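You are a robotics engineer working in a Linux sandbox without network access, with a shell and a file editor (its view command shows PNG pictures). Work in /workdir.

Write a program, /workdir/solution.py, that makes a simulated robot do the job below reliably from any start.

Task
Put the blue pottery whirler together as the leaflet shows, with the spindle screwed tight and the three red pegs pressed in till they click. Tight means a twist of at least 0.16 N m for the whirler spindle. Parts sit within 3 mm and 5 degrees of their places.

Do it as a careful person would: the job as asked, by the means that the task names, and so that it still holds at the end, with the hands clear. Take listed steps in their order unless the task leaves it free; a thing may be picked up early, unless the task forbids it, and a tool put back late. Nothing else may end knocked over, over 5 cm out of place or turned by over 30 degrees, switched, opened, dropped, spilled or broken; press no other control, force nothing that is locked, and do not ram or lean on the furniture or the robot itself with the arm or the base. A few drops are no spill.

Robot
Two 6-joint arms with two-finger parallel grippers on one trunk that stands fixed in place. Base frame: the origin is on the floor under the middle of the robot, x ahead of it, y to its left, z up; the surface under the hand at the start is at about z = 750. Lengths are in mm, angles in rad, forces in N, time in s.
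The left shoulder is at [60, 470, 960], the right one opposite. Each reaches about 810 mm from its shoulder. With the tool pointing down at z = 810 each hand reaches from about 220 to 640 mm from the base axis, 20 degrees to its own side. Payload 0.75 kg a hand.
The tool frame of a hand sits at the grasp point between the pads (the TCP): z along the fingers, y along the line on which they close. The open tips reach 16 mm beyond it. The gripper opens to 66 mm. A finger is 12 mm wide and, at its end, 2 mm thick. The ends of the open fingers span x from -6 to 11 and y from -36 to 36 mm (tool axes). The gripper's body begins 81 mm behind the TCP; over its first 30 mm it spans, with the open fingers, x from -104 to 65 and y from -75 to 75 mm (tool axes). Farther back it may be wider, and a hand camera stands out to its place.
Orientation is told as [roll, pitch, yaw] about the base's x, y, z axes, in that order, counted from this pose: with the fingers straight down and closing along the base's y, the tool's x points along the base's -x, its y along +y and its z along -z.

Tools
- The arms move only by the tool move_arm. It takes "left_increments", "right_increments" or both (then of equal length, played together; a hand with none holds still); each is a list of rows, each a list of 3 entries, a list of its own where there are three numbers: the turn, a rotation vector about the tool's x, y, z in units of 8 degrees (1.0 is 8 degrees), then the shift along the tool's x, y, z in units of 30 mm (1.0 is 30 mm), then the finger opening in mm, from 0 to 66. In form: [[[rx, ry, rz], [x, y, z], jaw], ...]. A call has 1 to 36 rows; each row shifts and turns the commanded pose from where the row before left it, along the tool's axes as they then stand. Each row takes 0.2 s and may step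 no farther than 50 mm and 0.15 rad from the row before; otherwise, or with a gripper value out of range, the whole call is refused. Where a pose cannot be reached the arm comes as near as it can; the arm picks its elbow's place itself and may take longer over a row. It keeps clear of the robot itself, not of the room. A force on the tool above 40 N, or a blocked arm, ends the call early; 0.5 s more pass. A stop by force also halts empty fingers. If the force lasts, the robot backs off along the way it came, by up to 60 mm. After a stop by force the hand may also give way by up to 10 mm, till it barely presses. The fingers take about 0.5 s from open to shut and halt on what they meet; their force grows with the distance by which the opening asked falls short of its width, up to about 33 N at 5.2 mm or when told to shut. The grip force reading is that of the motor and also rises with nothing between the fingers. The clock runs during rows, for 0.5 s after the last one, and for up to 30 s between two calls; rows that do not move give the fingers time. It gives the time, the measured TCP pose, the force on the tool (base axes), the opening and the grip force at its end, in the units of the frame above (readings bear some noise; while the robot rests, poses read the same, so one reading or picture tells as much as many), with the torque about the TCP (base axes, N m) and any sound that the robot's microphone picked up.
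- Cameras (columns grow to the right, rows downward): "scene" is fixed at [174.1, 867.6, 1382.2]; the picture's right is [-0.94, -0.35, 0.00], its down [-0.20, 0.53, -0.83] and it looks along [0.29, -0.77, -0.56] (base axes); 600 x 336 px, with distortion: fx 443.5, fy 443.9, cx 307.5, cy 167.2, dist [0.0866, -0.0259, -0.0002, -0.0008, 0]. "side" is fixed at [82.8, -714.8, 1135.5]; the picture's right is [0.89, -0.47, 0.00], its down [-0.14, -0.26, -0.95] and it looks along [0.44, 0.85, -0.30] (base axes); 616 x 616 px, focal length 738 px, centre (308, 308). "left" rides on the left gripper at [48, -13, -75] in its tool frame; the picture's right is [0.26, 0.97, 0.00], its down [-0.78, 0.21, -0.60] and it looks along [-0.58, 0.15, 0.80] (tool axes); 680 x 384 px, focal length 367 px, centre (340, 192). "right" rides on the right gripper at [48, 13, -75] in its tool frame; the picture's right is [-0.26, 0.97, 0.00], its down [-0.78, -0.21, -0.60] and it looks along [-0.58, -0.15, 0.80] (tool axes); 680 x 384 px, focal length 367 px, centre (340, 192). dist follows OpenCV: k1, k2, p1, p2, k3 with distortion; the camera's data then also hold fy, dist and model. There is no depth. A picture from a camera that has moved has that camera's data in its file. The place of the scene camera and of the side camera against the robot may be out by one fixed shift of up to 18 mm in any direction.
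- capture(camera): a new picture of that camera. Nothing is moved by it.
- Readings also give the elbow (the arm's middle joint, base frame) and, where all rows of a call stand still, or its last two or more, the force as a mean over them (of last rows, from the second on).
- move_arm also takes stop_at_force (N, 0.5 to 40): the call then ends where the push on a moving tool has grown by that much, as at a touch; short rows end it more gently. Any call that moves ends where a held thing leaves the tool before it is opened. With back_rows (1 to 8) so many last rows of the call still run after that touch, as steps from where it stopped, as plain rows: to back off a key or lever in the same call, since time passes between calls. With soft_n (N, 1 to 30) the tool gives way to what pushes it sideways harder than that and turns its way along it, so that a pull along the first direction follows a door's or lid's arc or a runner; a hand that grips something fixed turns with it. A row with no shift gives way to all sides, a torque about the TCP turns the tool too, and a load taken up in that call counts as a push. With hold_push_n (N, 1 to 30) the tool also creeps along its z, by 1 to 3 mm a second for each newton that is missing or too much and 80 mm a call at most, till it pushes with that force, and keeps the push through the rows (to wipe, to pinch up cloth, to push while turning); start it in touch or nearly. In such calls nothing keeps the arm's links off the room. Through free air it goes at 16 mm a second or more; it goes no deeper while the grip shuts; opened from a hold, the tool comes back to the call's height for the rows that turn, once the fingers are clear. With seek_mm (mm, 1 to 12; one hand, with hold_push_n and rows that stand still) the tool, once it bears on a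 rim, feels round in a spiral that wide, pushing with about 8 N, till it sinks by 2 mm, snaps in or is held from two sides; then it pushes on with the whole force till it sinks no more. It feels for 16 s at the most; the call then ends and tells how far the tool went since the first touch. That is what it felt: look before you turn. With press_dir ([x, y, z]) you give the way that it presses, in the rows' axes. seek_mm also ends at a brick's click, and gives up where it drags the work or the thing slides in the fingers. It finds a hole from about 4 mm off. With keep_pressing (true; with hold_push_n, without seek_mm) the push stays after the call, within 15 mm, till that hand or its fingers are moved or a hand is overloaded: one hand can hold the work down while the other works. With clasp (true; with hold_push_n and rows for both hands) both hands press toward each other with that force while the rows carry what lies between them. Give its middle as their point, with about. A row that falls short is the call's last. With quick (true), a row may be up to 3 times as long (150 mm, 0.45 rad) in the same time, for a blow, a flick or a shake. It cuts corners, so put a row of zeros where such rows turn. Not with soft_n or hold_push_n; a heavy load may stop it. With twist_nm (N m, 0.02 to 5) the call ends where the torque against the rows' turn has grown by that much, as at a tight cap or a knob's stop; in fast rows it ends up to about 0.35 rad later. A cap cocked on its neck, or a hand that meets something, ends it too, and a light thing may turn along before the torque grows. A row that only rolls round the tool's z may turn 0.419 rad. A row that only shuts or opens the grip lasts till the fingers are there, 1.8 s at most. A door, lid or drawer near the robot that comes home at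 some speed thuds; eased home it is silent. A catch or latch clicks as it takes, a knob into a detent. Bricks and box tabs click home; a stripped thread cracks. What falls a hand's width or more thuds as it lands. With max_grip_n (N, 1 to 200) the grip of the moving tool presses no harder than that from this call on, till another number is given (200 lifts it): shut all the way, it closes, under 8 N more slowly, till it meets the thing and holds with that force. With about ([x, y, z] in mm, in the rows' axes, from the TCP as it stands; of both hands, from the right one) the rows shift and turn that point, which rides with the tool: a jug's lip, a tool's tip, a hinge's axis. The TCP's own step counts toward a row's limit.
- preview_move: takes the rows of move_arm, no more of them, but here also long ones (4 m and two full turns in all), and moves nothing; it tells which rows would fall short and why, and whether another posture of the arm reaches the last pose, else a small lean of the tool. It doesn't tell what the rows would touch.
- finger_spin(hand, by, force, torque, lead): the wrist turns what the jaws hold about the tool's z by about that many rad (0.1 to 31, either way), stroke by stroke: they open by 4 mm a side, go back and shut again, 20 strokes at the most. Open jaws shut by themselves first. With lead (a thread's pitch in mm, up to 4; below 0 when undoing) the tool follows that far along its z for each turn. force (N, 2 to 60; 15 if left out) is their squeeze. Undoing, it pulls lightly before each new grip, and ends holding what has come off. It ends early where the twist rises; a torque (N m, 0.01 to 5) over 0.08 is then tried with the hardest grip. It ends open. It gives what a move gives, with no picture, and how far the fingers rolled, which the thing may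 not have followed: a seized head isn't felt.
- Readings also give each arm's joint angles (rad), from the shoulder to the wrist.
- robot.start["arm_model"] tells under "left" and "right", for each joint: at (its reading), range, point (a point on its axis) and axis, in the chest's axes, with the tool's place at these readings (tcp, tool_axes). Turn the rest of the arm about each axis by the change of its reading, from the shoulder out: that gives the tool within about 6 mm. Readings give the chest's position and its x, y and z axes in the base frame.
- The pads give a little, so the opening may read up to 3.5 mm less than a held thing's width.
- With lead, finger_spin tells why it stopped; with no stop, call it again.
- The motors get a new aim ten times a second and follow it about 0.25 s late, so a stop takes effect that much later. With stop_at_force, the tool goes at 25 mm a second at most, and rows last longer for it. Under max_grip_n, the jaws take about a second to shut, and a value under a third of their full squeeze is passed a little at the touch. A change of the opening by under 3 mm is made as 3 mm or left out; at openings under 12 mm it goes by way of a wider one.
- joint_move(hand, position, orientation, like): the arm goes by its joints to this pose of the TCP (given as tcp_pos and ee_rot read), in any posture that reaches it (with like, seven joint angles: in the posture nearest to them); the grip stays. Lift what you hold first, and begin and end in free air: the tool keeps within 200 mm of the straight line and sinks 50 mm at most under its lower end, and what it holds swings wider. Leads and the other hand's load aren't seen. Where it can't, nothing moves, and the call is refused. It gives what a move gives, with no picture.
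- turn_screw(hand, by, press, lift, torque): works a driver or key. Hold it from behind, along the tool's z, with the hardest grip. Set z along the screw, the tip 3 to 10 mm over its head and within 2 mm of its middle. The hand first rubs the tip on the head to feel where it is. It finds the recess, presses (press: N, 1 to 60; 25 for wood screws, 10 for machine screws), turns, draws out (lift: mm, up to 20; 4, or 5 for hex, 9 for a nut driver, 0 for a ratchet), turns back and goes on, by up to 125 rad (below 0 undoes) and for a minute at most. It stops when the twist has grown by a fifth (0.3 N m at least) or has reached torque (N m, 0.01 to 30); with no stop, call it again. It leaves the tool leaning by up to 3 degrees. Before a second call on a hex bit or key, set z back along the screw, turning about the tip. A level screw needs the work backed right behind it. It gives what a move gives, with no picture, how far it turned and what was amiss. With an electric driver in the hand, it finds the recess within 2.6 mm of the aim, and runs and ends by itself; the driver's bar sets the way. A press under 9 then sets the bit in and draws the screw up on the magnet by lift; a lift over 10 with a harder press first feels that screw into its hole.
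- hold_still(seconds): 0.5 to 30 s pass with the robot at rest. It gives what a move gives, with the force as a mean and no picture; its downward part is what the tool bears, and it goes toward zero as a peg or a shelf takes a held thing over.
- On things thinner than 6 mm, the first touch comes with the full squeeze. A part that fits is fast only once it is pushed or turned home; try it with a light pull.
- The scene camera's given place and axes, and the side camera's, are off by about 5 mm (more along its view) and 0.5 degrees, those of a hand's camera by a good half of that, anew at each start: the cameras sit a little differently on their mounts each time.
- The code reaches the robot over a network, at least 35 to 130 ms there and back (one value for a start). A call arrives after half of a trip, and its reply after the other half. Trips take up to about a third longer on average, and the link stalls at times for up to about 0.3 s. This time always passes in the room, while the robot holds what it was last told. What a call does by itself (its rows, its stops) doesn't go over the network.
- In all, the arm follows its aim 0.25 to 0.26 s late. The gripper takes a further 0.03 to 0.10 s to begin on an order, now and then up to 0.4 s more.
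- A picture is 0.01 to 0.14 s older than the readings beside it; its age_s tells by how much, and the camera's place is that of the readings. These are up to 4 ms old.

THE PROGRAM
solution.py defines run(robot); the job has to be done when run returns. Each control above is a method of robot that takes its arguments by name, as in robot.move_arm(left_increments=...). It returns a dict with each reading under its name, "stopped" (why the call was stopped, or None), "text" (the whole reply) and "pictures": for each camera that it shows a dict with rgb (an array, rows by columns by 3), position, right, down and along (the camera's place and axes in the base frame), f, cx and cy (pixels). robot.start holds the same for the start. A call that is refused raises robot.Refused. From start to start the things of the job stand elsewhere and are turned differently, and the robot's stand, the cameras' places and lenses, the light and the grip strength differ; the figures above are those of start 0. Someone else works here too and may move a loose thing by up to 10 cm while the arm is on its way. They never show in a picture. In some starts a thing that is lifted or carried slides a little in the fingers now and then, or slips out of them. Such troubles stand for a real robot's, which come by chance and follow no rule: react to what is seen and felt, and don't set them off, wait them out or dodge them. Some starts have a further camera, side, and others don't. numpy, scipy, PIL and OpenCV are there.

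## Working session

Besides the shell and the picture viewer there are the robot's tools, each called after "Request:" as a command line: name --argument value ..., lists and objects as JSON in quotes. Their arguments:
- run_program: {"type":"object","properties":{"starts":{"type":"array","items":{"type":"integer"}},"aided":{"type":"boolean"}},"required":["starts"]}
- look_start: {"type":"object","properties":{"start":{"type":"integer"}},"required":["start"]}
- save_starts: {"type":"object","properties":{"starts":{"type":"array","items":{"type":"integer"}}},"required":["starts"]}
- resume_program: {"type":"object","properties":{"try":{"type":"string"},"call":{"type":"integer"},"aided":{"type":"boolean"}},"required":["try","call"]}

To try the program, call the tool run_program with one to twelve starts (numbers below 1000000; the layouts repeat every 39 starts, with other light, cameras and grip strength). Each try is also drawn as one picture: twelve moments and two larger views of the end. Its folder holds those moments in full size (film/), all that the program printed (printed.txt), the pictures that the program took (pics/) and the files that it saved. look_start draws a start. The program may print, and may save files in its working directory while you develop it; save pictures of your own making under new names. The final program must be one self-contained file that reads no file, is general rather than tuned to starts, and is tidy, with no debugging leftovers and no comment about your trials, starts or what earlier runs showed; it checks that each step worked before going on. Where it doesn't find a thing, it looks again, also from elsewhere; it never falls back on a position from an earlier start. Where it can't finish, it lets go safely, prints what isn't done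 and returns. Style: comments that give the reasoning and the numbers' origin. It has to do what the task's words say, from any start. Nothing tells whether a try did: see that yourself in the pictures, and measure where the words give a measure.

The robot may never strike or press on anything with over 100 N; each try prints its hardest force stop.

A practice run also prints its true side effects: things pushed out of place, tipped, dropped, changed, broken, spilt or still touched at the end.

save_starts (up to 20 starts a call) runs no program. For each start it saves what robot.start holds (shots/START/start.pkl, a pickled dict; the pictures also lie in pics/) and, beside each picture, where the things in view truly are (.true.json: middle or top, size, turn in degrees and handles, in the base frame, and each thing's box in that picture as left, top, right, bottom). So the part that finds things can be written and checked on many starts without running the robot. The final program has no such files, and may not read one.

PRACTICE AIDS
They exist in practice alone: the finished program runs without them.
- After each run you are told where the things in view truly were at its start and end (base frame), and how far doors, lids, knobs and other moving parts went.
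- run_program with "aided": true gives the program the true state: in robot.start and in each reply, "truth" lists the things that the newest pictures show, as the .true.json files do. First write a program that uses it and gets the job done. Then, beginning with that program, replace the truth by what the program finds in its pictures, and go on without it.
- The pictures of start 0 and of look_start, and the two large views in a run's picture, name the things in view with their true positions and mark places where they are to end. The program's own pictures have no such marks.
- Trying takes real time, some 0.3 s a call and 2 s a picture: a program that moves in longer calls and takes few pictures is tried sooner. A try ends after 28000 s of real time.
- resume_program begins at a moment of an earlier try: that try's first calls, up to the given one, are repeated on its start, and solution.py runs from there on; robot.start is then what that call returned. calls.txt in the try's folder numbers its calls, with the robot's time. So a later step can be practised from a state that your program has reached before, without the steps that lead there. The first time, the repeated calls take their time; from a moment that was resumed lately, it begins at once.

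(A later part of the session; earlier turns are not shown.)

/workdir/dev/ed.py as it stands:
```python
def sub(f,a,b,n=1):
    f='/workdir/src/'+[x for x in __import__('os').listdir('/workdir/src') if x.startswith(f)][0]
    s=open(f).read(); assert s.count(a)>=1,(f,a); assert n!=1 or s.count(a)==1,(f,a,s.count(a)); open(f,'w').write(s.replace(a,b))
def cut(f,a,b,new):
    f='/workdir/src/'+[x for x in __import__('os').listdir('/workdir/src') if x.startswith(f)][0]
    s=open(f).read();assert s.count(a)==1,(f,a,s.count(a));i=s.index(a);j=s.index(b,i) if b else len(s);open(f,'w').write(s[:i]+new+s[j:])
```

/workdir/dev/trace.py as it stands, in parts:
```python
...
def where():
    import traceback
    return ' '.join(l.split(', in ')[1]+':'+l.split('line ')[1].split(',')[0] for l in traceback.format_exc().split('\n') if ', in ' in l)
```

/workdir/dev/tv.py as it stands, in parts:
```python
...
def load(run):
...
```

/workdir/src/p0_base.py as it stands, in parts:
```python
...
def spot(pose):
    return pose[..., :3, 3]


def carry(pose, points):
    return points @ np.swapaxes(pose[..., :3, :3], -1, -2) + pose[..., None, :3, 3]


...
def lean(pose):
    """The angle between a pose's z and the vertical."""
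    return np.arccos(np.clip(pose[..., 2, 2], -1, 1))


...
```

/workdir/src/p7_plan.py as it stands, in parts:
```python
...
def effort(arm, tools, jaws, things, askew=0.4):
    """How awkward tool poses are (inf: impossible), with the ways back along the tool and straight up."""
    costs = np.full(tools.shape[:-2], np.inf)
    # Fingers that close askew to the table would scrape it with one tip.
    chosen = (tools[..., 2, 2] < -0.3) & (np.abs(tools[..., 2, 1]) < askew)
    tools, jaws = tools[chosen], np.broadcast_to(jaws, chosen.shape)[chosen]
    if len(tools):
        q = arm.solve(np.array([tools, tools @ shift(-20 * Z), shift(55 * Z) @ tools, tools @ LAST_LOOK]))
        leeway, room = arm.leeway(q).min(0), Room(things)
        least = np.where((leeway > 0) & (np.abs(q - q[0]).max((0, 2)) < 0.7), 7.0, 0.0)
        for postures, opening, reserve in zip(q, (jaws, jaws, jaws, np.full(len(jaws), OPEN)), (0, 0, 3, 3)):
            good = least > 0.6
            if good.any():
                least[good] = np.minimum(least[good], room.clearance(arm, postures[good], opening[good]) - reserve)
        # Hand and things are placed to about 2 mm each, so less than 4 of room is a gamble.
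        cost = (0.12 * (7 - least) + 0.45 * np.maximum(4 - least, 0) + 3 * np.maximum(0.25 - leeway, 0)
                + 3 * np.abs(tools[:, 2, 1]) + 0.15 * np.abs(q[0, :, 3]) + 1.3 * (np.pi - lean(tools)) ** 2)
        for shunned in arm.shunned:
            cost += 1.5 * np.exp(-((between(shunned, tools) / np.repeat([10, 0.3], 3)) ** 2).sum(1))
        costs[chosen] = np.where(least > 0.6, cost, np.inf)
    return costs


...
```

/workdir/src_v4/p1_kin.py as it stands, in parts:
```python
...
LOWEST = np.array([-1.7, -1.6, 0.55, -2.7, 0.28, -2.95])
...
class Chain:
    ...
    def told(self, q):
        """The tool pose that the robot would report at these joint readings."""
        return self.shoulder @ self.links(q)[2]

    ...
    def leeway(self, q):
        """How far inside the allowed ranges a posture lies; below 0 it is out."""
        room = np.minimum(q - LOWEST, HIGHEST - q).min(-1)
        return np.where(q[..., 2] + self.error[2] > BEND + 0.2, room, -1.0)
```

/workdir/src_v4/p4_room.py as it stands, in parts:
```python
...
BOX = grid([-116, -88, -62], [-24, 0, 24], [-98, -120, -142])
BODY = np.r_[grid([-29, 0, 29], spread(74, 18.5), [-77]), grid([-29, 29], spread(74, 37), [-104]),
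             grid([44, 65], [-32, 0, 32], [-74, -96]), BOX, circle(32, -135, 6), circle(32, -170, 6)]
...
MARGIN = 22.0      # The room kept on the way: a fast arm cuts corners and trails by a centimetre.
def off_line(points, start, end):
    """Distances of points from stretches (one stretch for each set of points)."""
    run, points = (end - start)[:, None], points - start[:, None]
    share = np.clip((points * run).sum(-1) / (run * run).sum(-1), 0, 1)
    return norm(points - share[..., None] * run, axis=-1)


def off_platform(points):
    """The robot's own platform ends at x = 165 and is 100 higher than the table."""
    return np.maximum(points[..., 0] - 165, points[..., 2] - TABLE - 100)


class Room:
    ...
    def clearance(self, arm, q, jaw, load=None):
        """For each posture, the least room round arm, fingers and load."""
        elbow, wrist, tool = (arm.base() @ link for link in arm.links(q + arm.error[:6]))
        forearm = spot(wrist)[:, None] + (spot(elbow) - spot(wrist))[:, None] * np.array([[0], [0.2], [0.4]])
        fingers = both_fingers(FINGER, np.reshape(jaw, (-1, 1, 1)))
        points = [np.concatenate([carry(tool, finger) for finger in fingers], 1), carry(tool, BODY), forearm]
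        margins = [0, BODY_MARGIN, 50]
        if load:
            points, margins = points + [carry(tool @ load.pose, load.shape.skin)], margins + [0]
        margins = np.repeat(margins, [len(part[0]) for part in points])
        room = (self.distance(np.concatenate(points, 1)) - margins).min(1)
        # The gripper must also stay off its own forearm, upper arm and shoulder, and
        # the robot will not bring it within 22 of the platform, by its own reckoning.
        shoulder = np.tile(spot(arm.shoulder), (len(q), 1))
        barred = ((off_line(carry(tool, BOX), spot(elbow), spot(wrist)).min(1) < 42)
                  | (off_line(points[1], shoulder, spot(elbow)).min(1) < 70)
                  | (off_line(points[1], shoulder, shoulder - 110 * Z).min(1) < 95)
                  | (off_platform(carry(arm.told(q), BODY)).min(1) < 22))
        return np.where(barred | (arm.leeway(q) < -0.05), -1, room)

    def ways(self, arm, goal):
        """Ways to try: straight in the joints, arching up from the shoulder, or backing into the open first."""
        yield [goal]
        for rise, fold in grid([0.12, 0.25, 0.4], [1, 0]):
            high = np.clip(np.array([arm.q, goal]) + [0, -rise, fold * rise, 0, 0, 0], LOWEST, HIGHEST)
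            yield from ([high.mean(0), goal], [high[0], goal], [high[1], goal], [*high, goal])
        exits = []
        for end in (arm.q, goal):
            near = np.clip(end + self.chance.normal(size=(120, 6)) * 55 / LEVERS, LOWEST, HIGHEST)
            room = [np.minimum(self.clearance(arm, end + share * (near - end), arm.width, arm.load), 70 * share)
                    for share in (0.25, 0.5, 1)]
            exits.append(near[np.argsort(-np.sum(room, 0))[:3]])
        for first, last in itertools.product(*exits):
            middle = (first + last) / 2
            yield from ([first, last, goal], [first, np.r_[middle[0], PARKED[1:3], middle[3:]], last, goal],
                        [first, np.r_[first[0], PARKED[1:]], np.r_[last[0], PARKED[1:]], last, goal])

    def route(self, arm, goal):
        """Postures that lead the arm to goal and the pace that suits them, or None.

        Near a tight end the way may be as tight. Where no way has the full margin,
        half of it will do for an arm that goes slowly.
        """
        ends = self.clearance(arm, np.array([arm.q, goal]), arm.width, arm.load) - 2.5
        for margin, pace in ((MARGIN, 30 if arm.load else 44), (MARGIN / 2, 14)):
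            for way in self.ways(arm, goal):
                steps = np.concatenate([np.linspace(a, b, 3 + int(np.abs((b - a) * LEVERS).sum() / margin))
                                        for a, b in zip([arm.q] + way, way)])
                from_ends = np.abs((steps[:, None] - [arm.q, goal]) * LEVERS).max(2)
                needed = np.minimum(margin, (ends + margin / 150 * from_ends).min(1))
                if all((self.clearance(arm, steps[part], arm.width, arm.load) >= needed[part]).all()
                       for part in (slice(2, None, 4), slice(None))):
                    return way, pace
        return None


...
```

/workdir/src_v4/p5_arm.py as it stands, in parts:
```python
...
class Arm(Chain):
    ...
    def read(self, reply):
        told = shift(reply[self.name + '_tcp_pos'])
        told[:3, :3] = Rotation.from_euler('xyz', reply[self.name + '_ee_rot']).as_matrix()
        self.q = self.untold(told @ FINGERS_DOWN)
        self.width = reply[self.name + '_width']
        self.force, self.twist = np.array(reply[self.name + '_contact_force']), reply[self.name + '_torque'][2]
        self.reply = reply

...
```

```bash
cd /workdir && cat src/p3*
```

```text
# -------------------------------------------------------------------- vision

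GLARE = 248  # Pixels this bright have lost their colour.


class View:
    """A hand camera's picture, and where that camera stood."""

    def __init__(self, picture, arm):
        self.arm, self.width, self.load = arm, arm.width, copy.copy(arm.load)
        told = frame(np.c_[picture['right'], picture['down'], picture['along']], picture['position'])
        self.q = arm.untold(told @ inv(arm.mount))
        self.rgb = picture['rgb']
        self.focal, self.centre = picture['f'], np.array([picture['cx'], picture['cy']]) - 0.5
        self.size = np.array(self.rgb.shape[1::-1])
        self.place()

    def place(self):
        """Take up the arm's present calibration, and blank out the fingers."""
        self.camera, self.tool = self.arm.camera(self.q), self.arm.tool(self.q)
        self.eye = spot(self.camera)
        self.free, self.maps = self.between_fingers(self.arm, self.width), {}
        self.heeded = np.ones_like(self.free)  # Where edges count.

    def between_fingers(self, arm, width=OPEN, load=None):
        """The pixels that an arm's fingers, and what they hold, leave free in its camera."""
        mask, tool = np.ones(self.rgb.shape[:2], np.uint8), self.camera @ inv(arm.lens())
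        for corners in (*both_fingers(WEDGE, width), *both_fingers(LUMP, width)):
            self.blank(mask, carry(tool, corners))
        for bit in load.shape.bits if load else []:
            self.blank(mask, carry(tool @ load.pose, bit))
        return mask

    def blank(self, mask, points):
        points = points[(points - self.eye) @ self.camera[:3, 2] > 5]
        if len(points):
            outline = cv2.convexHull(np.int32(np.clip(self.project(points), -5000, 5000)))
            cv2.fillConvexPoly(mask, outline, 0)
            cv2.polylines(mask, [outline], True, 0, 7)

    def beside(self, things):
        """The free pixels that neither the load nor any of these things covers."""
        mask = self.between_fingers(self.arm, self.width, self.load)
        for thing in things:
            for bit in thing.shape.bits:
                self.blank(mask, carry(thing.pose, bit))
        return mask

    def past(self, things):
        """This view, for what lies behind the load and these things."""
        view = copy.copy(self)
        view.free, view.maps = self.beside(things), {}
        return view

    def only(self, colour):
        """This view without the edges that lie away from a colour."""
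        view = copy.copy(self)
        view.heeded, view.maps = cv2.dilate(np.uint8(self.colour(colour) > 0.5), np.ones((5, 5))), {}
        return view

    def pixels(self, local):
        return local[..., :2] / np.maximum(local[..., 2:], 1) * self.focal + self.centre

    def project(self, points):
        return self.pixels((points - self.eye) @ self.camera[:3, :3])

    def look_up(self, image, pixels, outside=0):
        u, v = np.moveaxis(np.clip(pixels + 0.5, 2, self.size - 3).astype(int), -1, 0)
        return np.where((u > 2) & (v > 2) & (u < self.size[0] - 3) & (v < self.size[1] - 3), image[v, u], outside)

    def shows(self, points):
        return self.look_up(self.free, self.project(points)) > 0

    def tints(self):
        """Per pixel, log(red / blue) and log(red / green): these ignore brightness."""
        red, green, blue = np.log(cv2.blur(self.rgb, (3, 3)).astype(np.float32) + 8).transpose(2, 0, 1)
        return red - blue, red - green

    def wood(self):
        """Tints from the middle of the work area, most of which is bare table."""
        points = grid(np.arange(280, 620, 8), np.arange(-220, 340, 8), [TABLE])
        pixels = self.project(points[self.shows(points)])
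        pixels = pixels[self.look_up(self.rgb[..., 0], pixels) < GLARE]
        return np.array([self.look_up(tint, pixels) for tint in self.tints()])

    def colour(self, name):
        """How well each pixel has a colour (0 to 1), judged against the table's wood."""
        if name not in self.maps:
            warmth, redness = (tint - wood for tint, wood in zip(self.tints(), self.arm.wood))
            margin = {'blue': -0.6 - warmth, 'red': redness - 0.4,
                      'grey': np.minimum(-0.15 - warmth, warmth + 1.0),
                      'warm': np.minimum(warmth + 0.15, 0.4 - redness)}[name]  # Wood and brass.
            fits = np.clip(0.5 + margin * 6, 0, 1)
            if name in ('grey', 'warm'):  # In glare, wood and metal look alike.
                fits[self.rgb[..., :2].min(2) >= GLARE] = 0.55
            self.maps[name] = np.where(self.free, fits, 0.3).astype(np.float32)
        return self.maps[name]

    def stark(self):
        """The picture with departures from the wood's colour stressed, and shadows on it subdued."""
        if 'stark' not in self.maps:
            warmth, redness = self.arm.wood
            wood = unit(np.exp([0, -redness, -warmth]))
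            self.maps['stark'] = self.rgb @ np.float32(2 * np.eye(3) - 1.3 * np.outer(wood, wood))
        return self.maps['stark']

    def edge_maps(self, slack):
        """For eight directions, how clear an edge runs that way within slack pixels."""
        if 0 not in self.maps:
            smooth = cv2.GaussianBlur(self.stark(), (0, 0), 0.8)
            dx, dy = cv2.Sobel(smooth, -1, 1, 0, scale=1 / 8), cv2.Sobel(smooth, -1, 0, 1, scale=1 / 8)
            xx, xy, yy = (dx * dx).sum(2), (dx * dy).sum(2), (dy * dy).sum(2)
            across = [s * s * xx - 2 * s * c * xy + c * c * yy for c, s, _ in np.float32(circle(1, 0, 16)[:8])]
            # Wood grain and noise stay under 3 grey levels a pixel; 15 is a sure edge.
            strength = np.clip((np.sqrt(xx + yy) - 3) / 12, 0, 1) * self.free * self.heeded
            self.maps[0] = np.uint8([255 * strength * np.clip(a / (xx + yy + 1), 0, 1) ** 4 for a in across])
        if slack not in self.maps:
            wide, narrow = (cv2.getStructuringElement(cv2.MORPH_ELLIPSE, (2 * r + 1,) * 2) for r in (slack, slack // 2))
            maps = np.array([cv2.dilate(m, wide) // 2 + cv2.dilate(m, narrow) // 2 for m in self.maps[0]])
            maps[:, self.free == 0] = maps[:, [0, -1]] = maps[:, :, [0, -1]] = 70  # Unseen: neither for nor against.
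            self.maps[slack] = maps
        return self.maps[slack]

    def rate(self, shape, poses, offsets, slack):
        """Scores (0 to 1) for each pose at each offset; edges may be slack mm off."""
        middle = offsets.mean(0)
        pixels = self.focal * slack / norm(spot(poses[0]) + middle - self.eye)
        maps = self.edge_maps(int(np.clip(round(pixels), 1, 12)))
        axes = self.camera[:3, :3]
        moves = np.float32(offsets @ axes)[:, None]

        def indices(points):
            local = np.float32((points - self.eye) @ axes) + moves
            scale = self.focal / np.maximum(local[..., 2], 1)
            return [np.clip(local[..., k] * scale + np.float32(self.centre[k] + 0.5), 0, self.size[k] - 1).astype(int)
                    for k in (1, 0)]

        scores = []
        for pose in poses:
            points, along = shape.seen(pose, self.eye - middle, 90)
            points, along = carry(pose, points), along @ pose[:3, :3].T
            du, dv = (self.project(points + middle + along) - self.project(points + middle)).T
            ways = np.round(np.arctan2(dv, du) * 8 / np.pi).astype(int) % 8
            score = maps[(ways, *indices(points))].mean(1) / 255
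            if shape.colour:
                score = 0.7 * score + 0.3 * self.colour(shape.colour)[tuple(indices(carry(pose, shape.marks)))].mean(1)
            scores.append(score)
        return np.array(scores)

    def edges(self, points, along, reach):
        """Look reach pixels to both sides of model edges for the picture's edge.

        Gives the normals in the picture, how far along them the edge lies, its
        contrast, and whether the place can be seen at all.
        """
        pixels = self.project(points)
        tangents = unit(self.project(points + 0.2 * along) - pixels)
        normals = np.c_[-tangents[:, 1], tangents[:, 0]]
        steps = spread(reach + 1.5, 0.5)
        where = (pixels[:, None, None] + steps[:, None, None] * normals[:, None, None]
                 + spread(1.5, 1.5)[:, None] * tangents[:, None, None])
        samples = cv2.remap(self.stark(), np.float32(where.reshape(len(points), -1, 2)), None, cv2.INTER_LINEAR,
                            borderMode=cv2.BORDER_REPLICATE)
        profile = samples.reshape(where.shape[:3] + (3,)).mean(2)
        slope = norm(profile[:, 4:] - profile[:, :-4], axis=2)
        before, here, after, steps = slope[:, :-2], slope[:, 1:-1], slope[:, 2:], steps[3:-3]
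        peaks = here * (here >= before) * (here > after) * self.look_up(self.heeded, where[:, 3:-3, 1])
        best = np.arange(len(points)), (peaks * np.exp(-0.8 * (steps / reach) ** 2)).argmax(1)
        bend = np.minimum(before[best] - 2 * here[best] + after[best], -1e-6)
        offsets = steps[best[1]] + np.clip(0.25 * (before[best] - after[best]) / bend, -0.5, 0.5)
        clear = self.look_up(self.free, pixels) * self.look_up(self.free, pixels + offsets[:, None] * normals)
        return normals, offsets, peaks[best] * clear, clear > 0


def doubt(sizes, axes=np.eye(4)):
    """The information matrix of a pose known to these sizes (mm, degrees) along axes."""
    rotation = np.kron(np.eye(2), axes[:3, :3])
    return rotation @ np.diag((np.array(sizes, float) * ([1] * 3 + [DEG] * 3)) ** -2.0) @ rotation.T


class Fit:
    """A model drawn onto the edges in some views, starting from a guess.

    match is the share of its visible edges that the pictures confirm, visible the
    share that is in view, and knowledge the information that the edges gave.
    """

    def __init__(self, shape, guess, views, prior, slack=3.0):
        self.shape, self.pose = shape, guess
        widest = np.clip(slack * views[-1].focal / norm(spot(guess) - views[-1].eye), 3, 14)
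        for reach in np.r_[np.geomspace(widest, 2, 5), 1.5]:
            rows, offsets, contrast, clear = (np.concatenate(column) for column in
                                              zip(*[self.compare(view, reach) for view in views]))
            step, drift = np.zeros(6), between(guess, self.pose)
            for _ in range(6):
                # Faint edges count less, and far ones are likely something else's.
                weights = np.clip((contrast - 7) / 14, 0, 1) / (1 + ((offsets - rows @ step) * 4 / reach) ** 2)
                self.knowledge = rows.T @ (rows * weights[:, None])
                step = np.linalg.solve(self.knowledge + prior, rows.T @ (weights * offsets) - prior @ drift)
            self.pose = nudge(self.pose, step)
        self.visible = clear.mean()
        self.match = ((contrast > 10) & (np.abs(offsets - rows @ step) < 1)).sum() / (clear.sum() + 3)
        self.tint = 1.0
        if shape.colour:
            marks = carry(self.pose, shape.marks)
            tints = [view.look_up(view.colour(shape.colour), view.project(marks))[view.shows(marks)] for view in views]
            self.tint = (np.concatenate(tints).sum() + 0.25) / (sum(map(len, tints)) + 0.5)

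    def compare(self, view, reach):
        points, along = self.shape.seen(self.pose, view.eye)
        points = carry(self.pose, points)
        normals, offsets, contrast, clear = view.edges(points, along @ self.pose[:3, :3].T, reach)
        # How each point's picture moves along its normal as the model shifts and turns.
        local = (points - view.eye) @ view.camera[:3, :3]
        inward = -(normals * local[:, :2]).sum(1) / local[:, 2]
        pull = np.c_[normals, inward] * view.focal / local[:, 2:] @ view.camera[:3, :3].T
        return np.c_[pull, np.cross(points - spot(self.pose), pull)], offsets, contrast, clear


def best_poses(views, shape, poses, offsets, slack, count=3):
    """The best-rated poses that lie clearly apart, as (score, pose)."""
    scores = np.mean([view.rate(shape, poses, offsets, slack) for view in views], 0)
    found = []
    for _ in range(min(count, len(offsets))):
        which, where = np.unravel_index(scores.argmax(), scores.shape)
        found.append((scores[which, where], shift(offsets[where]) @ poses[which]))
        scores[np.ix_(norm(poses[:, :3, :3] - poses[which, :3, :3], axis=(1, 2)) < 0.6,
                      norm(offsets - offsets[where], axis=1) < 4 * slack)] = 0
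    return found


def showing_best(views, masks, points, count):
    """The views that show these points best: most of them, and from near."""
    worth = np.array([view.look_up(mask, view.project(points)).mean() ** 2 / norm(view.eye - points.mean(0))
                      for view, mask in zip(views, masks)])
    return [views[k] for k in np.argsort(-worth)[:count] if worth[k] > 0.25 * worth.max()]


def scan(views, masks, shape, places, step, fallen=False):
    """Guesses (score, pose) for a part from the pixels in masks.

    It rests on one of places, or if it has fallen, it lies aslant with its middle there.
    """
    poses = shape.slants() if fallen else shape.poses(shape.headings)
    middles, pin = places + carry(poses[0], shape.middle[None]), len(shape.headings) > 1
    # The part's colour must show there from most sides; that spares most of the search.
    shown, votes = np.zeros((2, len(views), len(places)))
    for k, (view, mask) in enumerate(zip(views, masks)):
        shown[k] = view.look_up(mask, view.project(middles)) * (norm(middles - view.eye, axis=1) < 560)
        there = shown[k] > 0
        if pin:
            tint, marks = cv2.dilate(view.colour(shape.colour), np.ones((5, 5))), middles[there, None]
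        else:
            tint, marks = view.colour(shape.colour), places[there, None] + carry(poses[0], shape.marks[::2])
        votes[k, there] = view.look_up(tint, view.project(marks), 0.4).mean(1)
    keep = votes.sum(0) > 0.57 * shown.sum(0) + 0.02
    if pin:  # So must edges, close by.
        busy = [view.look_up(cv2.blur(view.edge_maps(0).max(0), (25, 25)), view.project(middles)) for view in views]
        keep &= ((np.array(busy) - 25.0) * shown).sum(0) > 0
    places, shown = places[keep], shown[:, keep]
    # Wood shows round a part on the table, but not round things on the floor.
    round_about = places[:, None] + circle(min(shape.radius, 85) + 8, 0, 8)
    wood = [view.look_up(view.colour('warm'), view.project(round_about), 0.3).mean(1) for view in views]
    keep = fallen | (((np.array(wood) - 0.42) * shown).sum(0) > 0)
    # Which edges show depends on the direction of sight, so the search goes by tiles.
    places, found = places[keep], []
    tiles = np.unique(places // [70, 70, 40 if fallen else 5], axis=0, return_inverse=True)[1].ravel()
    for tile in np.unique(tiles):
        own = places[tiles == tile]
        best = showing_best(views, masks, np.resize(own, shape.skin.shape) + carry(poses[0], shape.skin), 2)
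        found += best_poses(best, shape, poses, own, 0.7 * step, 2) if best else []
    return sorted(found, key=lambda guess: -guess[0])
```

```bash
cd /workdir && cat src/p2*
```

```text
# -------------------------------------------------------------- part models

class Piece:
    """A convex (radius, height) profile, turned about z or swept along an outline."""

    def __init__(self, profile, outline=None, at=(0, 0), step=3.0):
        self.profile = np.array(profile, float)
        self.at = np.r_[at, 0.0]
        self.round = outline is None
        if self.round:
            count = 72 if self.profile[:, 0].max() > 30 else 32
            # Slightly enlarged, so that the polygon's sides straddle the circle.
            outline = circle(1 + (np.pi / count) ** 2 / 2.5, 0, count)[:, :2]
        outline = np.array(outline, float)
        sides = np.roll(outline, -1, 0) - outline
        self.walls = unit(np.c_[sides[:, 1], -sides[:, 0]])
        self.widths = (self.walls * outline).sum(1)
        runs = np.roll(self.profile, -1, 0) - self.profile
        faces = unit(np.c_[runs[:, 1], -runs[:, 0]])
        real = self.profile[:, 0] + np.roll(self.profile[:, 0], -1) > 0  # The axis is no face.
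        self.faces, self.levels = faces[real], (faces * self.profile).sum(1)[real]
        corners = np.array([np.c_[outline * r, np.full(len(outline), z)] for r, z in self.profile])
        normals = unit(np.array([np.c_[self.walls * a, np.full(len(outline), b)] for a, b in faces]))
        edges = []  # Point, direction, and the normals of the two faces that meet there.
        for i, j in np.ndindex(corners.shape[:2]):
            start = corners[i, j]
            for end, other in ((corners[i, (j + 1) % len(outline)], normals[i - 1, j]),
                               (corners[(i + 1) % len(corners), j], normals[i, j - 1])):
                length = norm(end - start)
                if length > 0.3 and normals[i, j] @ other < 0.99999 and norm((start + end)[:2]) > 0.2:
                    count = max(1, int(length / step + 0.43))
                    edges += [(self.at + start + (end - start) * (k + 0.5) / count,
                               (end - start) / length, normals[i, j], other) for k in range(count)]
        self.edges = np.array(edges)
        # Convex bits that together make up the piece: one for each side, if it has a bore.
        sectors = np.concatenate([corners, np.roll(corners, 1, 1)]).swapaxes(0, 1) + self.at
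        self.bits = sectors if self.profile[:, 0].min() > 0 else sectors.reshape(1, -1, 3)

    def distance(self, points):
        """At most the distance to the surface; below 0 inside."""
        points = points - self.at
        if self.round:
            radius = np.hypot(points[..., 0], points[..., 1])
        else:
            radius = (points[..., :2] @ self.walls.T - self.widths).max(-1) + 1
        return (np.stack([radius, points[..., 2]], -1) @ self.faces.T - self.levels).max(-1)


def rod(*profile, **options):
    """A piece without a bore, from the outer points of its profile."""
    return Piece([(0, profile[0][1]), *profile, (0, profile[-1][1])], **options)


def block(half_x, half_y, bottom, top, angle=0.0, **options):
    corners = np.array([[1, -1], [1, 1], [-1, 1], [-1, -1]]) * [half_x, half_y]
    return rod((1, bottom), (1, top), outline=corners @ turn(Z, angle)[:2, :2].T, **options)


def drawn_circle(radius, height, at=(0, 0)):
    """Edges for a circle that shows on a top face, such as the dark of a hole."""
    count = int(np.clip(3 * radius, 12, 48))
    points, up = circle(radius, height, count), np.tile(Z, (count, 1))
    return np.stack([points + np.r_[at, 0], unit(np.cross(up, points)), up, -up], 1)


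PROBES = np.geomspace(1, 70, 10)[:, None]  # Where along a line of sight a part may hide its own edge.


class Shape:
    """A part's model: its edges for the cameras, its body for keeping clear.

    marks are points on it that show its colour. rests lists how it can lie on
    a flat top (the pose over the touched point, for heading 0); headings is how
    many different headings the search tries.
    """

    def __init__(self, name, pieces, colour=None, marks=(), drawn=(), rests=(np.eye(4),), headings=(0.0,)):
        self.name, self.pieces, self.colour = name, pieces, colour
        self.marks, self.rests, self.headings = np.array(marks, float), np.array(rests), np.array(headings)
        edges = list(drawn)
        for piece in pieces:
            bare = np.ones(len(piece.edges), bool)
            for other in pieces:
                if other is not piece:
                    bare &= other.distance(piece.edges[:, 0]) > 0.05
            edges.append(piece.edges[bare])
        self.edges = np.vstack(edges)
        # Creases of under 60 degrees are too faint to count on, except as outlines.
        self.sharp = (self.edges[:, 2] * self.edges[:, 3]).sum(1) < 0.52
        self.planes = (self.edges[:, 2:] * self.edges[:, :1]).sum(2)
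        self.low, self.high = self.edges[:, 0].min(0), self.edges[:, 0].max(0)
        self.middle = (self.low + self.high) / 2
        self.radius = norm(self.edges[:, 0] - self.middle, axis=1).max()
        self.skin = self.edges[scattered(len(self.edges), 120), 0]
        self.bits = [bit for piece in pieces for bit in piece.bits]

    def distance(self, points):
        return np.min([piece.distance(points) for piece in self.pieces], 0)

    def poses(self, headings):
        return (turn(Z, headings)[:, None] @ self.rests).reshape(-1, 4, 4)

    def slants(self):
        """Poses about its middle in which it may lie when it has fallen on something."""
        if len(self.headings) > 1:
            turns = (turn(Z, self.headings)[:, None] @ turn(Y, (90 + spread(60, 15)) * DEG)).reshape(-1, 4, 4)
            turns = np.r_[turns, turn(Y, [0, np.pi])]
        else:
            turns = turn(np.concatenate([circle(14 * k * DEG, 0, max(1, 5 * k)) for k in range(4)]))
        return turns @ shift(-self.middle)

    def seen(self, pose, eye, most=None):
        """Points and directions (own frame) of the edges that show from eye."""
        points, along = self.edges[:, 0], self.edges[:, 1]
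        eye = carry(inv(pose), eye[None])[0]
        a, b = (self.edges[:, 2:] @ eye > self.planes).T
        shows = np.flatnonzero((a != b) | (a & self.sharp))
        if most:
            shows = shows[scattered(len(shows), most)]
        probes = points[shows, None] + unit(eye - points[shows])[:, None] * PROBES
        shows = shows[(self.distance(probes) > -0.15).all(1)]
        return points[shows], along[shows]


def lying(height, rise=0.0):
    """A pin-like part on its side, its top end toward +x and raised by the angle rise."""
    return shift(Z * height) @ turn(Y, np.pi / 2 - rise)


# The parts' dimensions were measured in close pictures of them. Foot, head, rings
# and board have their origin in the middle of their underside; spindle and peg
# have it half way along, with z toward the end that is up in the whirler.
FOOT_TOP, FOOT_BOSS = 42.0, 24.0
SPINDLE_TIP, HEX_BOTTOM, HEX_TOP, SPINDLE_TOP = -37.0, -28.0, -12.0, 37.0
PEG_TIP, PEG_SHOULDER, PEG_TOP = -21.0, -10.2, 21.0
HEAD_TOP, HUB = 40.0, 21.0
BOSSES = circle(56, HEAD_TOP, 3)
BOARD_TOP, POST_TOP = 18.0, 26.0
POSTS = np.array([[x, -30, POST_TOP] for x in (-90, -15, 60)], float)

FOOT = Shape(
    'foot',
    [rod((68, 0), (68, 13.3), (61, 19.7), (50, 23.6), (36, 26.4), (24, 28.3)),
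     Piece([(6.7, 27), (FOOT_BOSS, 27), (FOOT_BOSS, 39.5), (21.8, FOOT_TOP), (6.7, FOOT_TOP)])],
    'blue', np.r_[circle(58, 21, 10), circle(36, 27, 6)], [drawn_circle(5.24, 39.5)])
# The spindle lies on its hexagon. Its shaft rests on the same top (8 degrees
# down), or on the board's edge (12 degrees up), where it may have rolled onto a corner.
SPINDLE = Shape(
    'spindle',
    [rod((1, HEX_BOTTOM), (1, HEX_TOP), outline=carry(turn(Z, np.pi / 6), circle(17.32, 0, 6))[:, :2]),
     rod((8, HEX_TOP - 0.5), (8, 35.5), (6.5, SPINDLE_TOP)),
     rod((4.6, SPINDLE_TIP), (4.6, HEX_BOTTOM + 0.5))],
    'grey', np.outer([0, -22, -16, -8, 8, 16, 24, 32], Z),
    rests=[lying(13.3, -8 * DEG), lying(21, 12 * DEG), lying(22.5, 12 * DEG) @ turn(Z, 30 * DEG)], headings=around(36))
PEG = Shape(
    'peg',
    [rod((8, PEG_SHOULDER), (8, 18.3), (5.3, PEG_TOP)), rod((3, PEG_TIP), (4, -20), (4, PEG_SHOULDER + 0.5))],
    'red', np.outer([3, -7, -2, 8, 13, 18], Z), rests=[lying(8)], headings=around(24))
END_FOR_END = shift((PEG_SHOULDER + PEG_TOP) * Z) @ turn(X, np.pi)  # Leaves a peg's red body where it is.
WASHER = Shape(
    'washer', [Piece([(8.5, 1), (9.5, 0), (18.4, 0), (19, 0.6), (19, 6.4), (18.4, 7), (9.5, 7), (8.5, 6)])],
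    'grey', circle(16, 7, 10))
# The ball ring's cage is 5.3 thick; its balls stand out to 8.
BALL_RING = Shape(
    'ball ring', [Piece([(8.5, 1.35), (18.4, 1.35), (19, 1.95), (19, 6.05), (18.4, 6.65), (8.5, 6.65)])],
    'warm', circle(17.5, 6.65, 10))
THICKNESS = {WASHER: 7.0, BALL_RING: 8.0}
# The head's round pieces are searched for first, because they need no heading.
RIM = Shape('rim', [Piece([(66, 26), (80, 26), (80, HEAD_TOP), (66, HEAD_TOP)]), rod((HUB, 0), (HUB, HEAD_TOP))],
            'grey', np.r_[[HEAD_TOP * Z], circle(14, HEAD_TOP, 3), circle(70, HEAD_TOP, 12)])
HEAD = Shape(
    'head',
    RIM.pieces
    + [block(23.5, 3.65, 30, HEAD_TOP, angle, at=middle[:2], step=5)
       for angle, middle in zip(around(3), -circle(43, 0, 3))]
    + [block(14, 3.65, 30, HEAD_TOP, angle, at=middle[:2], step=5)
       for angle, middle in zip(around(3), circle(33.5, 0, 3))]
    + [Piece([(4.8, 26), (11, 26), (11, HEAD_TOP), (4.8, HEAD_TOP)], at=boss[:2]) for boss in BOSSES],
    'grey', RIM.marks, headings=around(90)[:30])
BOARD = Shape(
    'board', [block(125, 60, 0, BOARD_TOP, step=8)]
    + [rod((14, BOARD_TOP), (14, POST_TOP), (6, POST_TOP + 5), at=post[:2], step=30) for post in POSTS],
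    drawn=[drawn_circle(r, BOARD_TOP, (x, 30)) for x, r in ((-90, 4.6), (-30, 4.6), (30, 4.6), (95, 5.3))],
    headings=around(120))
# The leaflet is 420 wide and 306 tall, and leans back by 30 degrees from its lower edge.
LEANING = shift(5 * Z) @ turn(Y, 30 * DEG)
SHEET = Shape('sheet', [block(1, 210, 0, 306, step=14)], 'grey', grid([-1], spread(200, 50), [12, 150]),
              rests=[LEANING], headings=spread(21, 3) * DEG)
LEAFLET = Shape('leaflet', [block(70, 210, 0, 306, at=(69, 0), step=14)])  # With the stand behind it.

# A finger as its outline in the hand's camera gives it: corners as x, distance out
# from the jaw's face, z. It is a wedge whose middle lies 2.6 off the tool's axis,
# with a round lump at its root.
PAD_X, FINGERTIP, OPEN = 2.6, 16.0, 66.0
WEDGE = np.array([[PAD_X + side * x, out, z] for side in (-1, 1) for x, out, z in
                  ((5.1, 0, FINGERTIP), (5.1, 2.8, FINGERTIP), (28.5, 6.8, -62), (22, 34.3, -62))])
LUMP = np.array([[x, out, z] for out in (8, 34) for x, z in ((0, -48), (24, -45), (32, -53), (34, -66), (0, -66))])


def both_fingers(points, width):
    return np.array([(points + Y * width / 2) * [1, side, 1] for side in (-1, 1)])


class Group:
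    """Things that stand together, as one model to fit; its frame is that of the first."""

    colour = None

    def __init__(self, things):
        self.members = [(thing.shape, inv(things[0].pose) @ thing.pose) for thing in things]

    def seen(self, pose, eye, most=None):
        edges, inner_eye = [], carry(inv(pose), eye[None])
        for shape, place in self.members:
            points, along = shape.seen(pose @ place, eye)
            edges.append((carry(place, points), along @ place[:3, :3].T))
        points, along = (np.concatenate(column) for column in zip(*edges))
        probes = points[:, None] + unit(inner_eye - points)[:, None] * PROBES
        shows = np.all([shape.distance(carry(inv(place), probes)) > -0.5 for shape, place in self.members], (0, 2))
        return points[shows], along[shows]


class OpenFingers:
    """The open fingers as a model to fit: they show how the camera sits on its hand."""

    colour = None

    @staticmethod
    def seen(pose, eye, most=None):
        eye = carry(inv(pose), eye[None])
        points, along = [], []
        for corners in both_fingers(WEDGE, OPEN):
            rays = corners - eye
            outline = corners[cv2.convexHull(np.float32(rays[:, :2] / rays[:, 2:]), returnPoints=False)[:, 0]]
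            for start, end in zip(outline, np.roll(outline, -1, 0)):
                points += list(np.linspace(start, end, 2 + int(norm(end - start) ** 0.7 * 2.5))[1:-1])
                along += [unit(end - start)] * (len(points) - len(along))
        near_tip = np.flatnonzero(np.array(points)[:, 2] > -30)
        if most:
            near_tip = near_tip[scattered(len(near_tip), most)]
        return np.array(points)[near_tip], np.array(along)[near_tip]
```

```bash
cd /workdir && cp -r src src_v5 && cat > /tmp/e1.py <<'EOF'
exec(open('/workdir/dev/ed.py').read())
sub('p4','''        """For each posture, the least room round arm, fingers and load."""
''','''        """For each posture, the least room round arm, fingers and load."""
        if len(q) > 400:  # In batches, to spare memory.
            jaw = np.broadcast_to(jaw, len(q))
            return np.concatenate([self.clearance(arm, q[k:k + 400], jaw[k:k + 400], load) for k in range(0, len(q), 400)])
''')
cut('p4','''        barred = ((off_line''','''    def ways''','''        slack = np.min([off_line(carry(tool, BOX), spot(elbow), spot(wrist)).min(1) - 42,
                        off_line(points[1], shoulder, spot(elbow)).min(1) - 70,
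                        off_line(points[1], shoulder, shoulder - 110 * Z).min(1) - 95,
                        off_platform(carry(arm.told(q), BODY)).min(1) - 22, 100 * (arm.leeway(q) + 0.05)], 0)
        return np.where(slack < 0, np.minimum(slack, room), room)

''')
sub('p4','''        for margin, pace in ((MARGIN, 30 if arm.load else 44), (MARGIN / 2, 14)):
''','''        if ends[1] < -4:
            return None
        for margin, pace in ((MARGIN, 30 if arm.load else 44), (MARGIN / 2, 14)):
''')
sub('p7','''        cost = (0.12 * (7 - least) + 0.45 * np.maximum(4 - least, 0) + 3 * np.maximum(0.25 - leeway, 0)
                + 3 * np.abs(tools[:, 2, 1]) + 0.15 * np.abs(q[0, :, 3]) + 1.3 * (np.pi - lean(tools)) ** 2)
''','''        cost = 0.12 * (7 - least) + 0.45 * np.maximum(4 - least, 0)
        # A nearly stretched arm lands millimetres off its aims.
        cost += 3 * np.maximum(0.25 - leeway, 0) + 12 * np.maximum(LOWEST[2] + 0.1 - q[:2, :, 2].min(0), 0)
        cost += 3 * np.abs(tools[:, 2, 1]) + 0.15 * np.abs(q[0, :, 3]) + 1.3 * (np.pi - lean(tools)) ** 2
''')
EOF
python3 /tmp/e1.py && grep -n "stroke\|spindle\|hex\|home\|tighten" runs/033_start0/trace.txt | cut -c1-170 | head -60
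```

```text
35:#45 t143 c52 search 0.70 [spindle [ 311.59 -169.97  761.47] z[ 0.98 -0.1  -0.15] m0.81 v0.91 t0.82] 2 True [spindle [ 311.33 -170.02  761.31] z[ 0.98 -0.09 -0.16] m0.8
36:#45 t143 c52 search 0.70 [spindle [ 311.59 -169.97  761.47] z[ 0.98 -0.1  -0.15] m0.81 v0.91 t0.82] 2 True [spindle [ 311.33 -170.02  761.31] z[ 0.98 -0.09 -0.16] m0.8
37:#45 t143 c52 search 0.48 [spindle [ 231.53 -147.94  762.12] z[-0.    0.98 -0.21] m0.38 v0.65 t0.93] 2 False [spindle [ 231.56 -147.03  761.96] z[-0.01  0.98 -0.2 ] m0.
38:#45 t143 c52 search 0.42 [spindle [287.26 414.66 772.27] z[ 0.81 -0.57  0.16] m0.15 v1.00 t0.99] 3 True [spindle [287.26 414.66 772.27] z[ 0.81 -0.57  0.16] m0.00 v0.2
39:#45 t143 c53 search 0.57 [spindle [ 313.12 -170.43  771.99] z[-0.93  0.07  0.37] m0.44 v0.91 t0.78] 2 False [spindle [ 311.37 -169.23  772.06] z[-0.84 -0.    0.55] m0.
40:#45 t143 c53 search 0.57 [spindle [ 313.12 -170.43  771.99] z[-0.93  0.07  0.37] m0.44 v0.91 t0.78] 2 False [spindle [ 311.37 -169.23  772.06] z[-0.84 -0.    0.55] m0.
41:#45 t143 c53 search 0.43 [spindle [ 232.08 -138.8   762.42] z[-0.04 -0.98 -0.19] m0.24 v0.94 t0.94] 2 True [spindle [ 231.76 -138.64  762.49] z[-0.03 -0.98 -0.18] m0.3
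42:#45 t143 c53 search 0.38 [spindle [300.73 416.03 763.19] z[-0.79  0.6  -0.12] m0.18 v1.00 t0.96] 3 True [spindle [301.46 413.09 763.06] z[-0.77  0.63 -0.1 ] m0.19 v1.0
44:#45 t143 c57 things <foot [461.23 109.85 750.  ] z[0. 0. 1.]> <leaflet [662.17 157.99 755.26] z[0.5  0.04 0.87]> <head [491.95 308.74 750.  ] z[0. 0. 1.]> <peg [334.15
46:#45 t143 c60 plan <spindle [ 311.59 -169.97  763.3 ] z[ 0.99 -0.1  -0.14]> 3.69 right H(w35 jaw47 h-20 tilt66 c1.0) P[0. 0. 0.]z[0. 0. 1.] None
47:#47 t179 c82 before <spindle [ 311.59 -169.97  763.3 ] z[ 0.99 -0.1  -0.14]> [spindle [ 311.18 -169.72  761.52] z[ 0.98 -0.1  -0.16] m0.80 v1.00 t0.76]
53:#57 t200 c83 load <spindle [-14.91   0.     2.69] z[-0.91  0.   -0.41]> P[-16.63  -0.07   3.96]z[-0.89  0.01 -0.46] [spindle [416.73 104.37 855.2 ] z[ 0.58 -0.02  0.81
55:#60 t212 c83 load <spindle [-16.63  -0.07   3.96] z[-0.89  0.01 -0.46]> P[-16.29  -0.02   4.18]z[-0.89  0.01 -0.45] [spindle [459.63 108.24 836.17] z[0.01 0.   1.  ] m
64:#69 t231 c84 load <spindle [-16.29  -0.02   4.18] z[-0.89  0.01 -0.45]> P[-17.62  -0.18   7.  ]z[-0.87  0.01 -0.49] [spindle [404.48  79.71 844.29] z[0.38 0.07 0.92] m
66:#72 t236 c84 load <spindle [-17.62  -0.18   7.  ] z[-0.87  0.01 -0.49]> P[-16.07   0.01   5.22]z[-0.89  0.   -0.45] [spindle [459.47 107.32 838.45] z[0.   0.05 1.  ] m
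76:#82 t252 c85 load <spindle [-16.07   0.01   5.22] z[-0.89  0.   -0.45]> P[-16.01   0.01   5.15]z[-0.89  0.01 -0.46] [spindle [432.5   43.76 857.39] z[0.02 0.27 0.96] m
78:#85 t257 c85 load <spindle [-16.01   0.01   5.15] z[-0.89  0.01 -0.46]> P[-16.01   0.01   5.16]z[-0.89  0.01 -0.46] [spindle [460.6  108.92 839.87] z[-0.   -0.01  1.  
89:#96 t278 c86 load <spindle [-16.01   0.01   5.16] z[-0.89  0.01 -0.46]> P[-15.86  -0.08   5.93]z[-0.89  0.01 -0.45] [spindle [340.37 179.25 899.36] z[ 0.35 -0.25  0.9 
91:#99 t283 c87 load <spindle [-15.86  -0.08   5.93] z[-0.89  0.01 -0.45]> P[-15.86  -0.08   5.93]z[-0.89  0.01 -0.45] [spindle [460.69 107.04 839.84] z[-0. -0.  1.] m0.7
102:#117 t317 c87 spindle [spindle [460.58 110.49 828.07] z[-0.   -0.01  1.  ] m0.85 v1.00 t0.32]
103:#124 t340 c88 stroke [0.6  0.14 0.26] 14.90 0.16 [-3.6  3.7 -0.1] False
104:#127 t346 c88 spindle [spindle [460.16 110.9  826.04] z[-0.01  0.01  1.  ] m0.87 v0.95 t0.87]
105:#139 t369 c88 stroke [ 0.32 -0.5  -0.45] 14.90 0.13 [ 4.7 -2.8  0.9] False
106:#142 t374 c88 spindle [spindle [460.05 110.68 824.62] z[-0.01  0.01  1.  ] m0.87 v0.95 t0.89]
107:#154 t460 c141 stroke [-0.62  0.13 -1.05] 15.20 0.15 [-0.4  1.3  0.4] False
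108:#157 t466 c141 spindle [spindle [460.4  110.82 823.27] z[-0.01  0.01  1.  ] m0.85 v0.91 t0.89]
109:#162 t482 c141 stroke [-0.08  0.08  0.61] 14.90 0.16 [-2.9  2.1  0.2] False
110:#165 t488 c141 spindle [spindle [460.28 110.73 821.77] z[-0.01  0.02  1.  ] m0.75 v0.88 t0.89]
111:#168 t501 c142 stroke [ 0.31 -0.02 -0.16] 15.20 0.11 [ 4.3 -4.   2.1] False
112:#171 t507 c142 spindle [spindle [460.8  110.58 821.05] z[-0.01  0.01  1.  ] m0.83 v0.90 t0.90]
113:#183 t531 c142 stroke [-0.75  0.77  0.39] 15.20 0.27 [-1.9  1.4  0.9] False
114:#186 t536 c142 spindle [spindle [460.92 110.62 819.65] z[-0.    0.01  1.  ] m0.84 v0.86 t0.90]
115:#190 t545 c142 hex 29.40
117:#192 t549 c142 tighten 2.14 -20.87 0.07
118:#193 t550 c142 tighten 2.13 -33.16 0.40
119:#194 t551 c142 tighten 2.10 -27.91 0.40
120:#195 t552 c142 tighten 2.09 -32.53 0.41
121:#196 t553 c142 tighten 2.06 -24.56 0.39
122:#197 t554 c142 tighten 2.05 -30.47 0.44
123:#198 t556 c142 tighten 2.03 -31.65 0.62
124:#203 t561 c143 spindle [spindle [461.16 109.88 819.59] z[0.   0.01 1.  ] m0.82 v1.00 t0.97]
125:#203 t561 c143 home True -0.54
```

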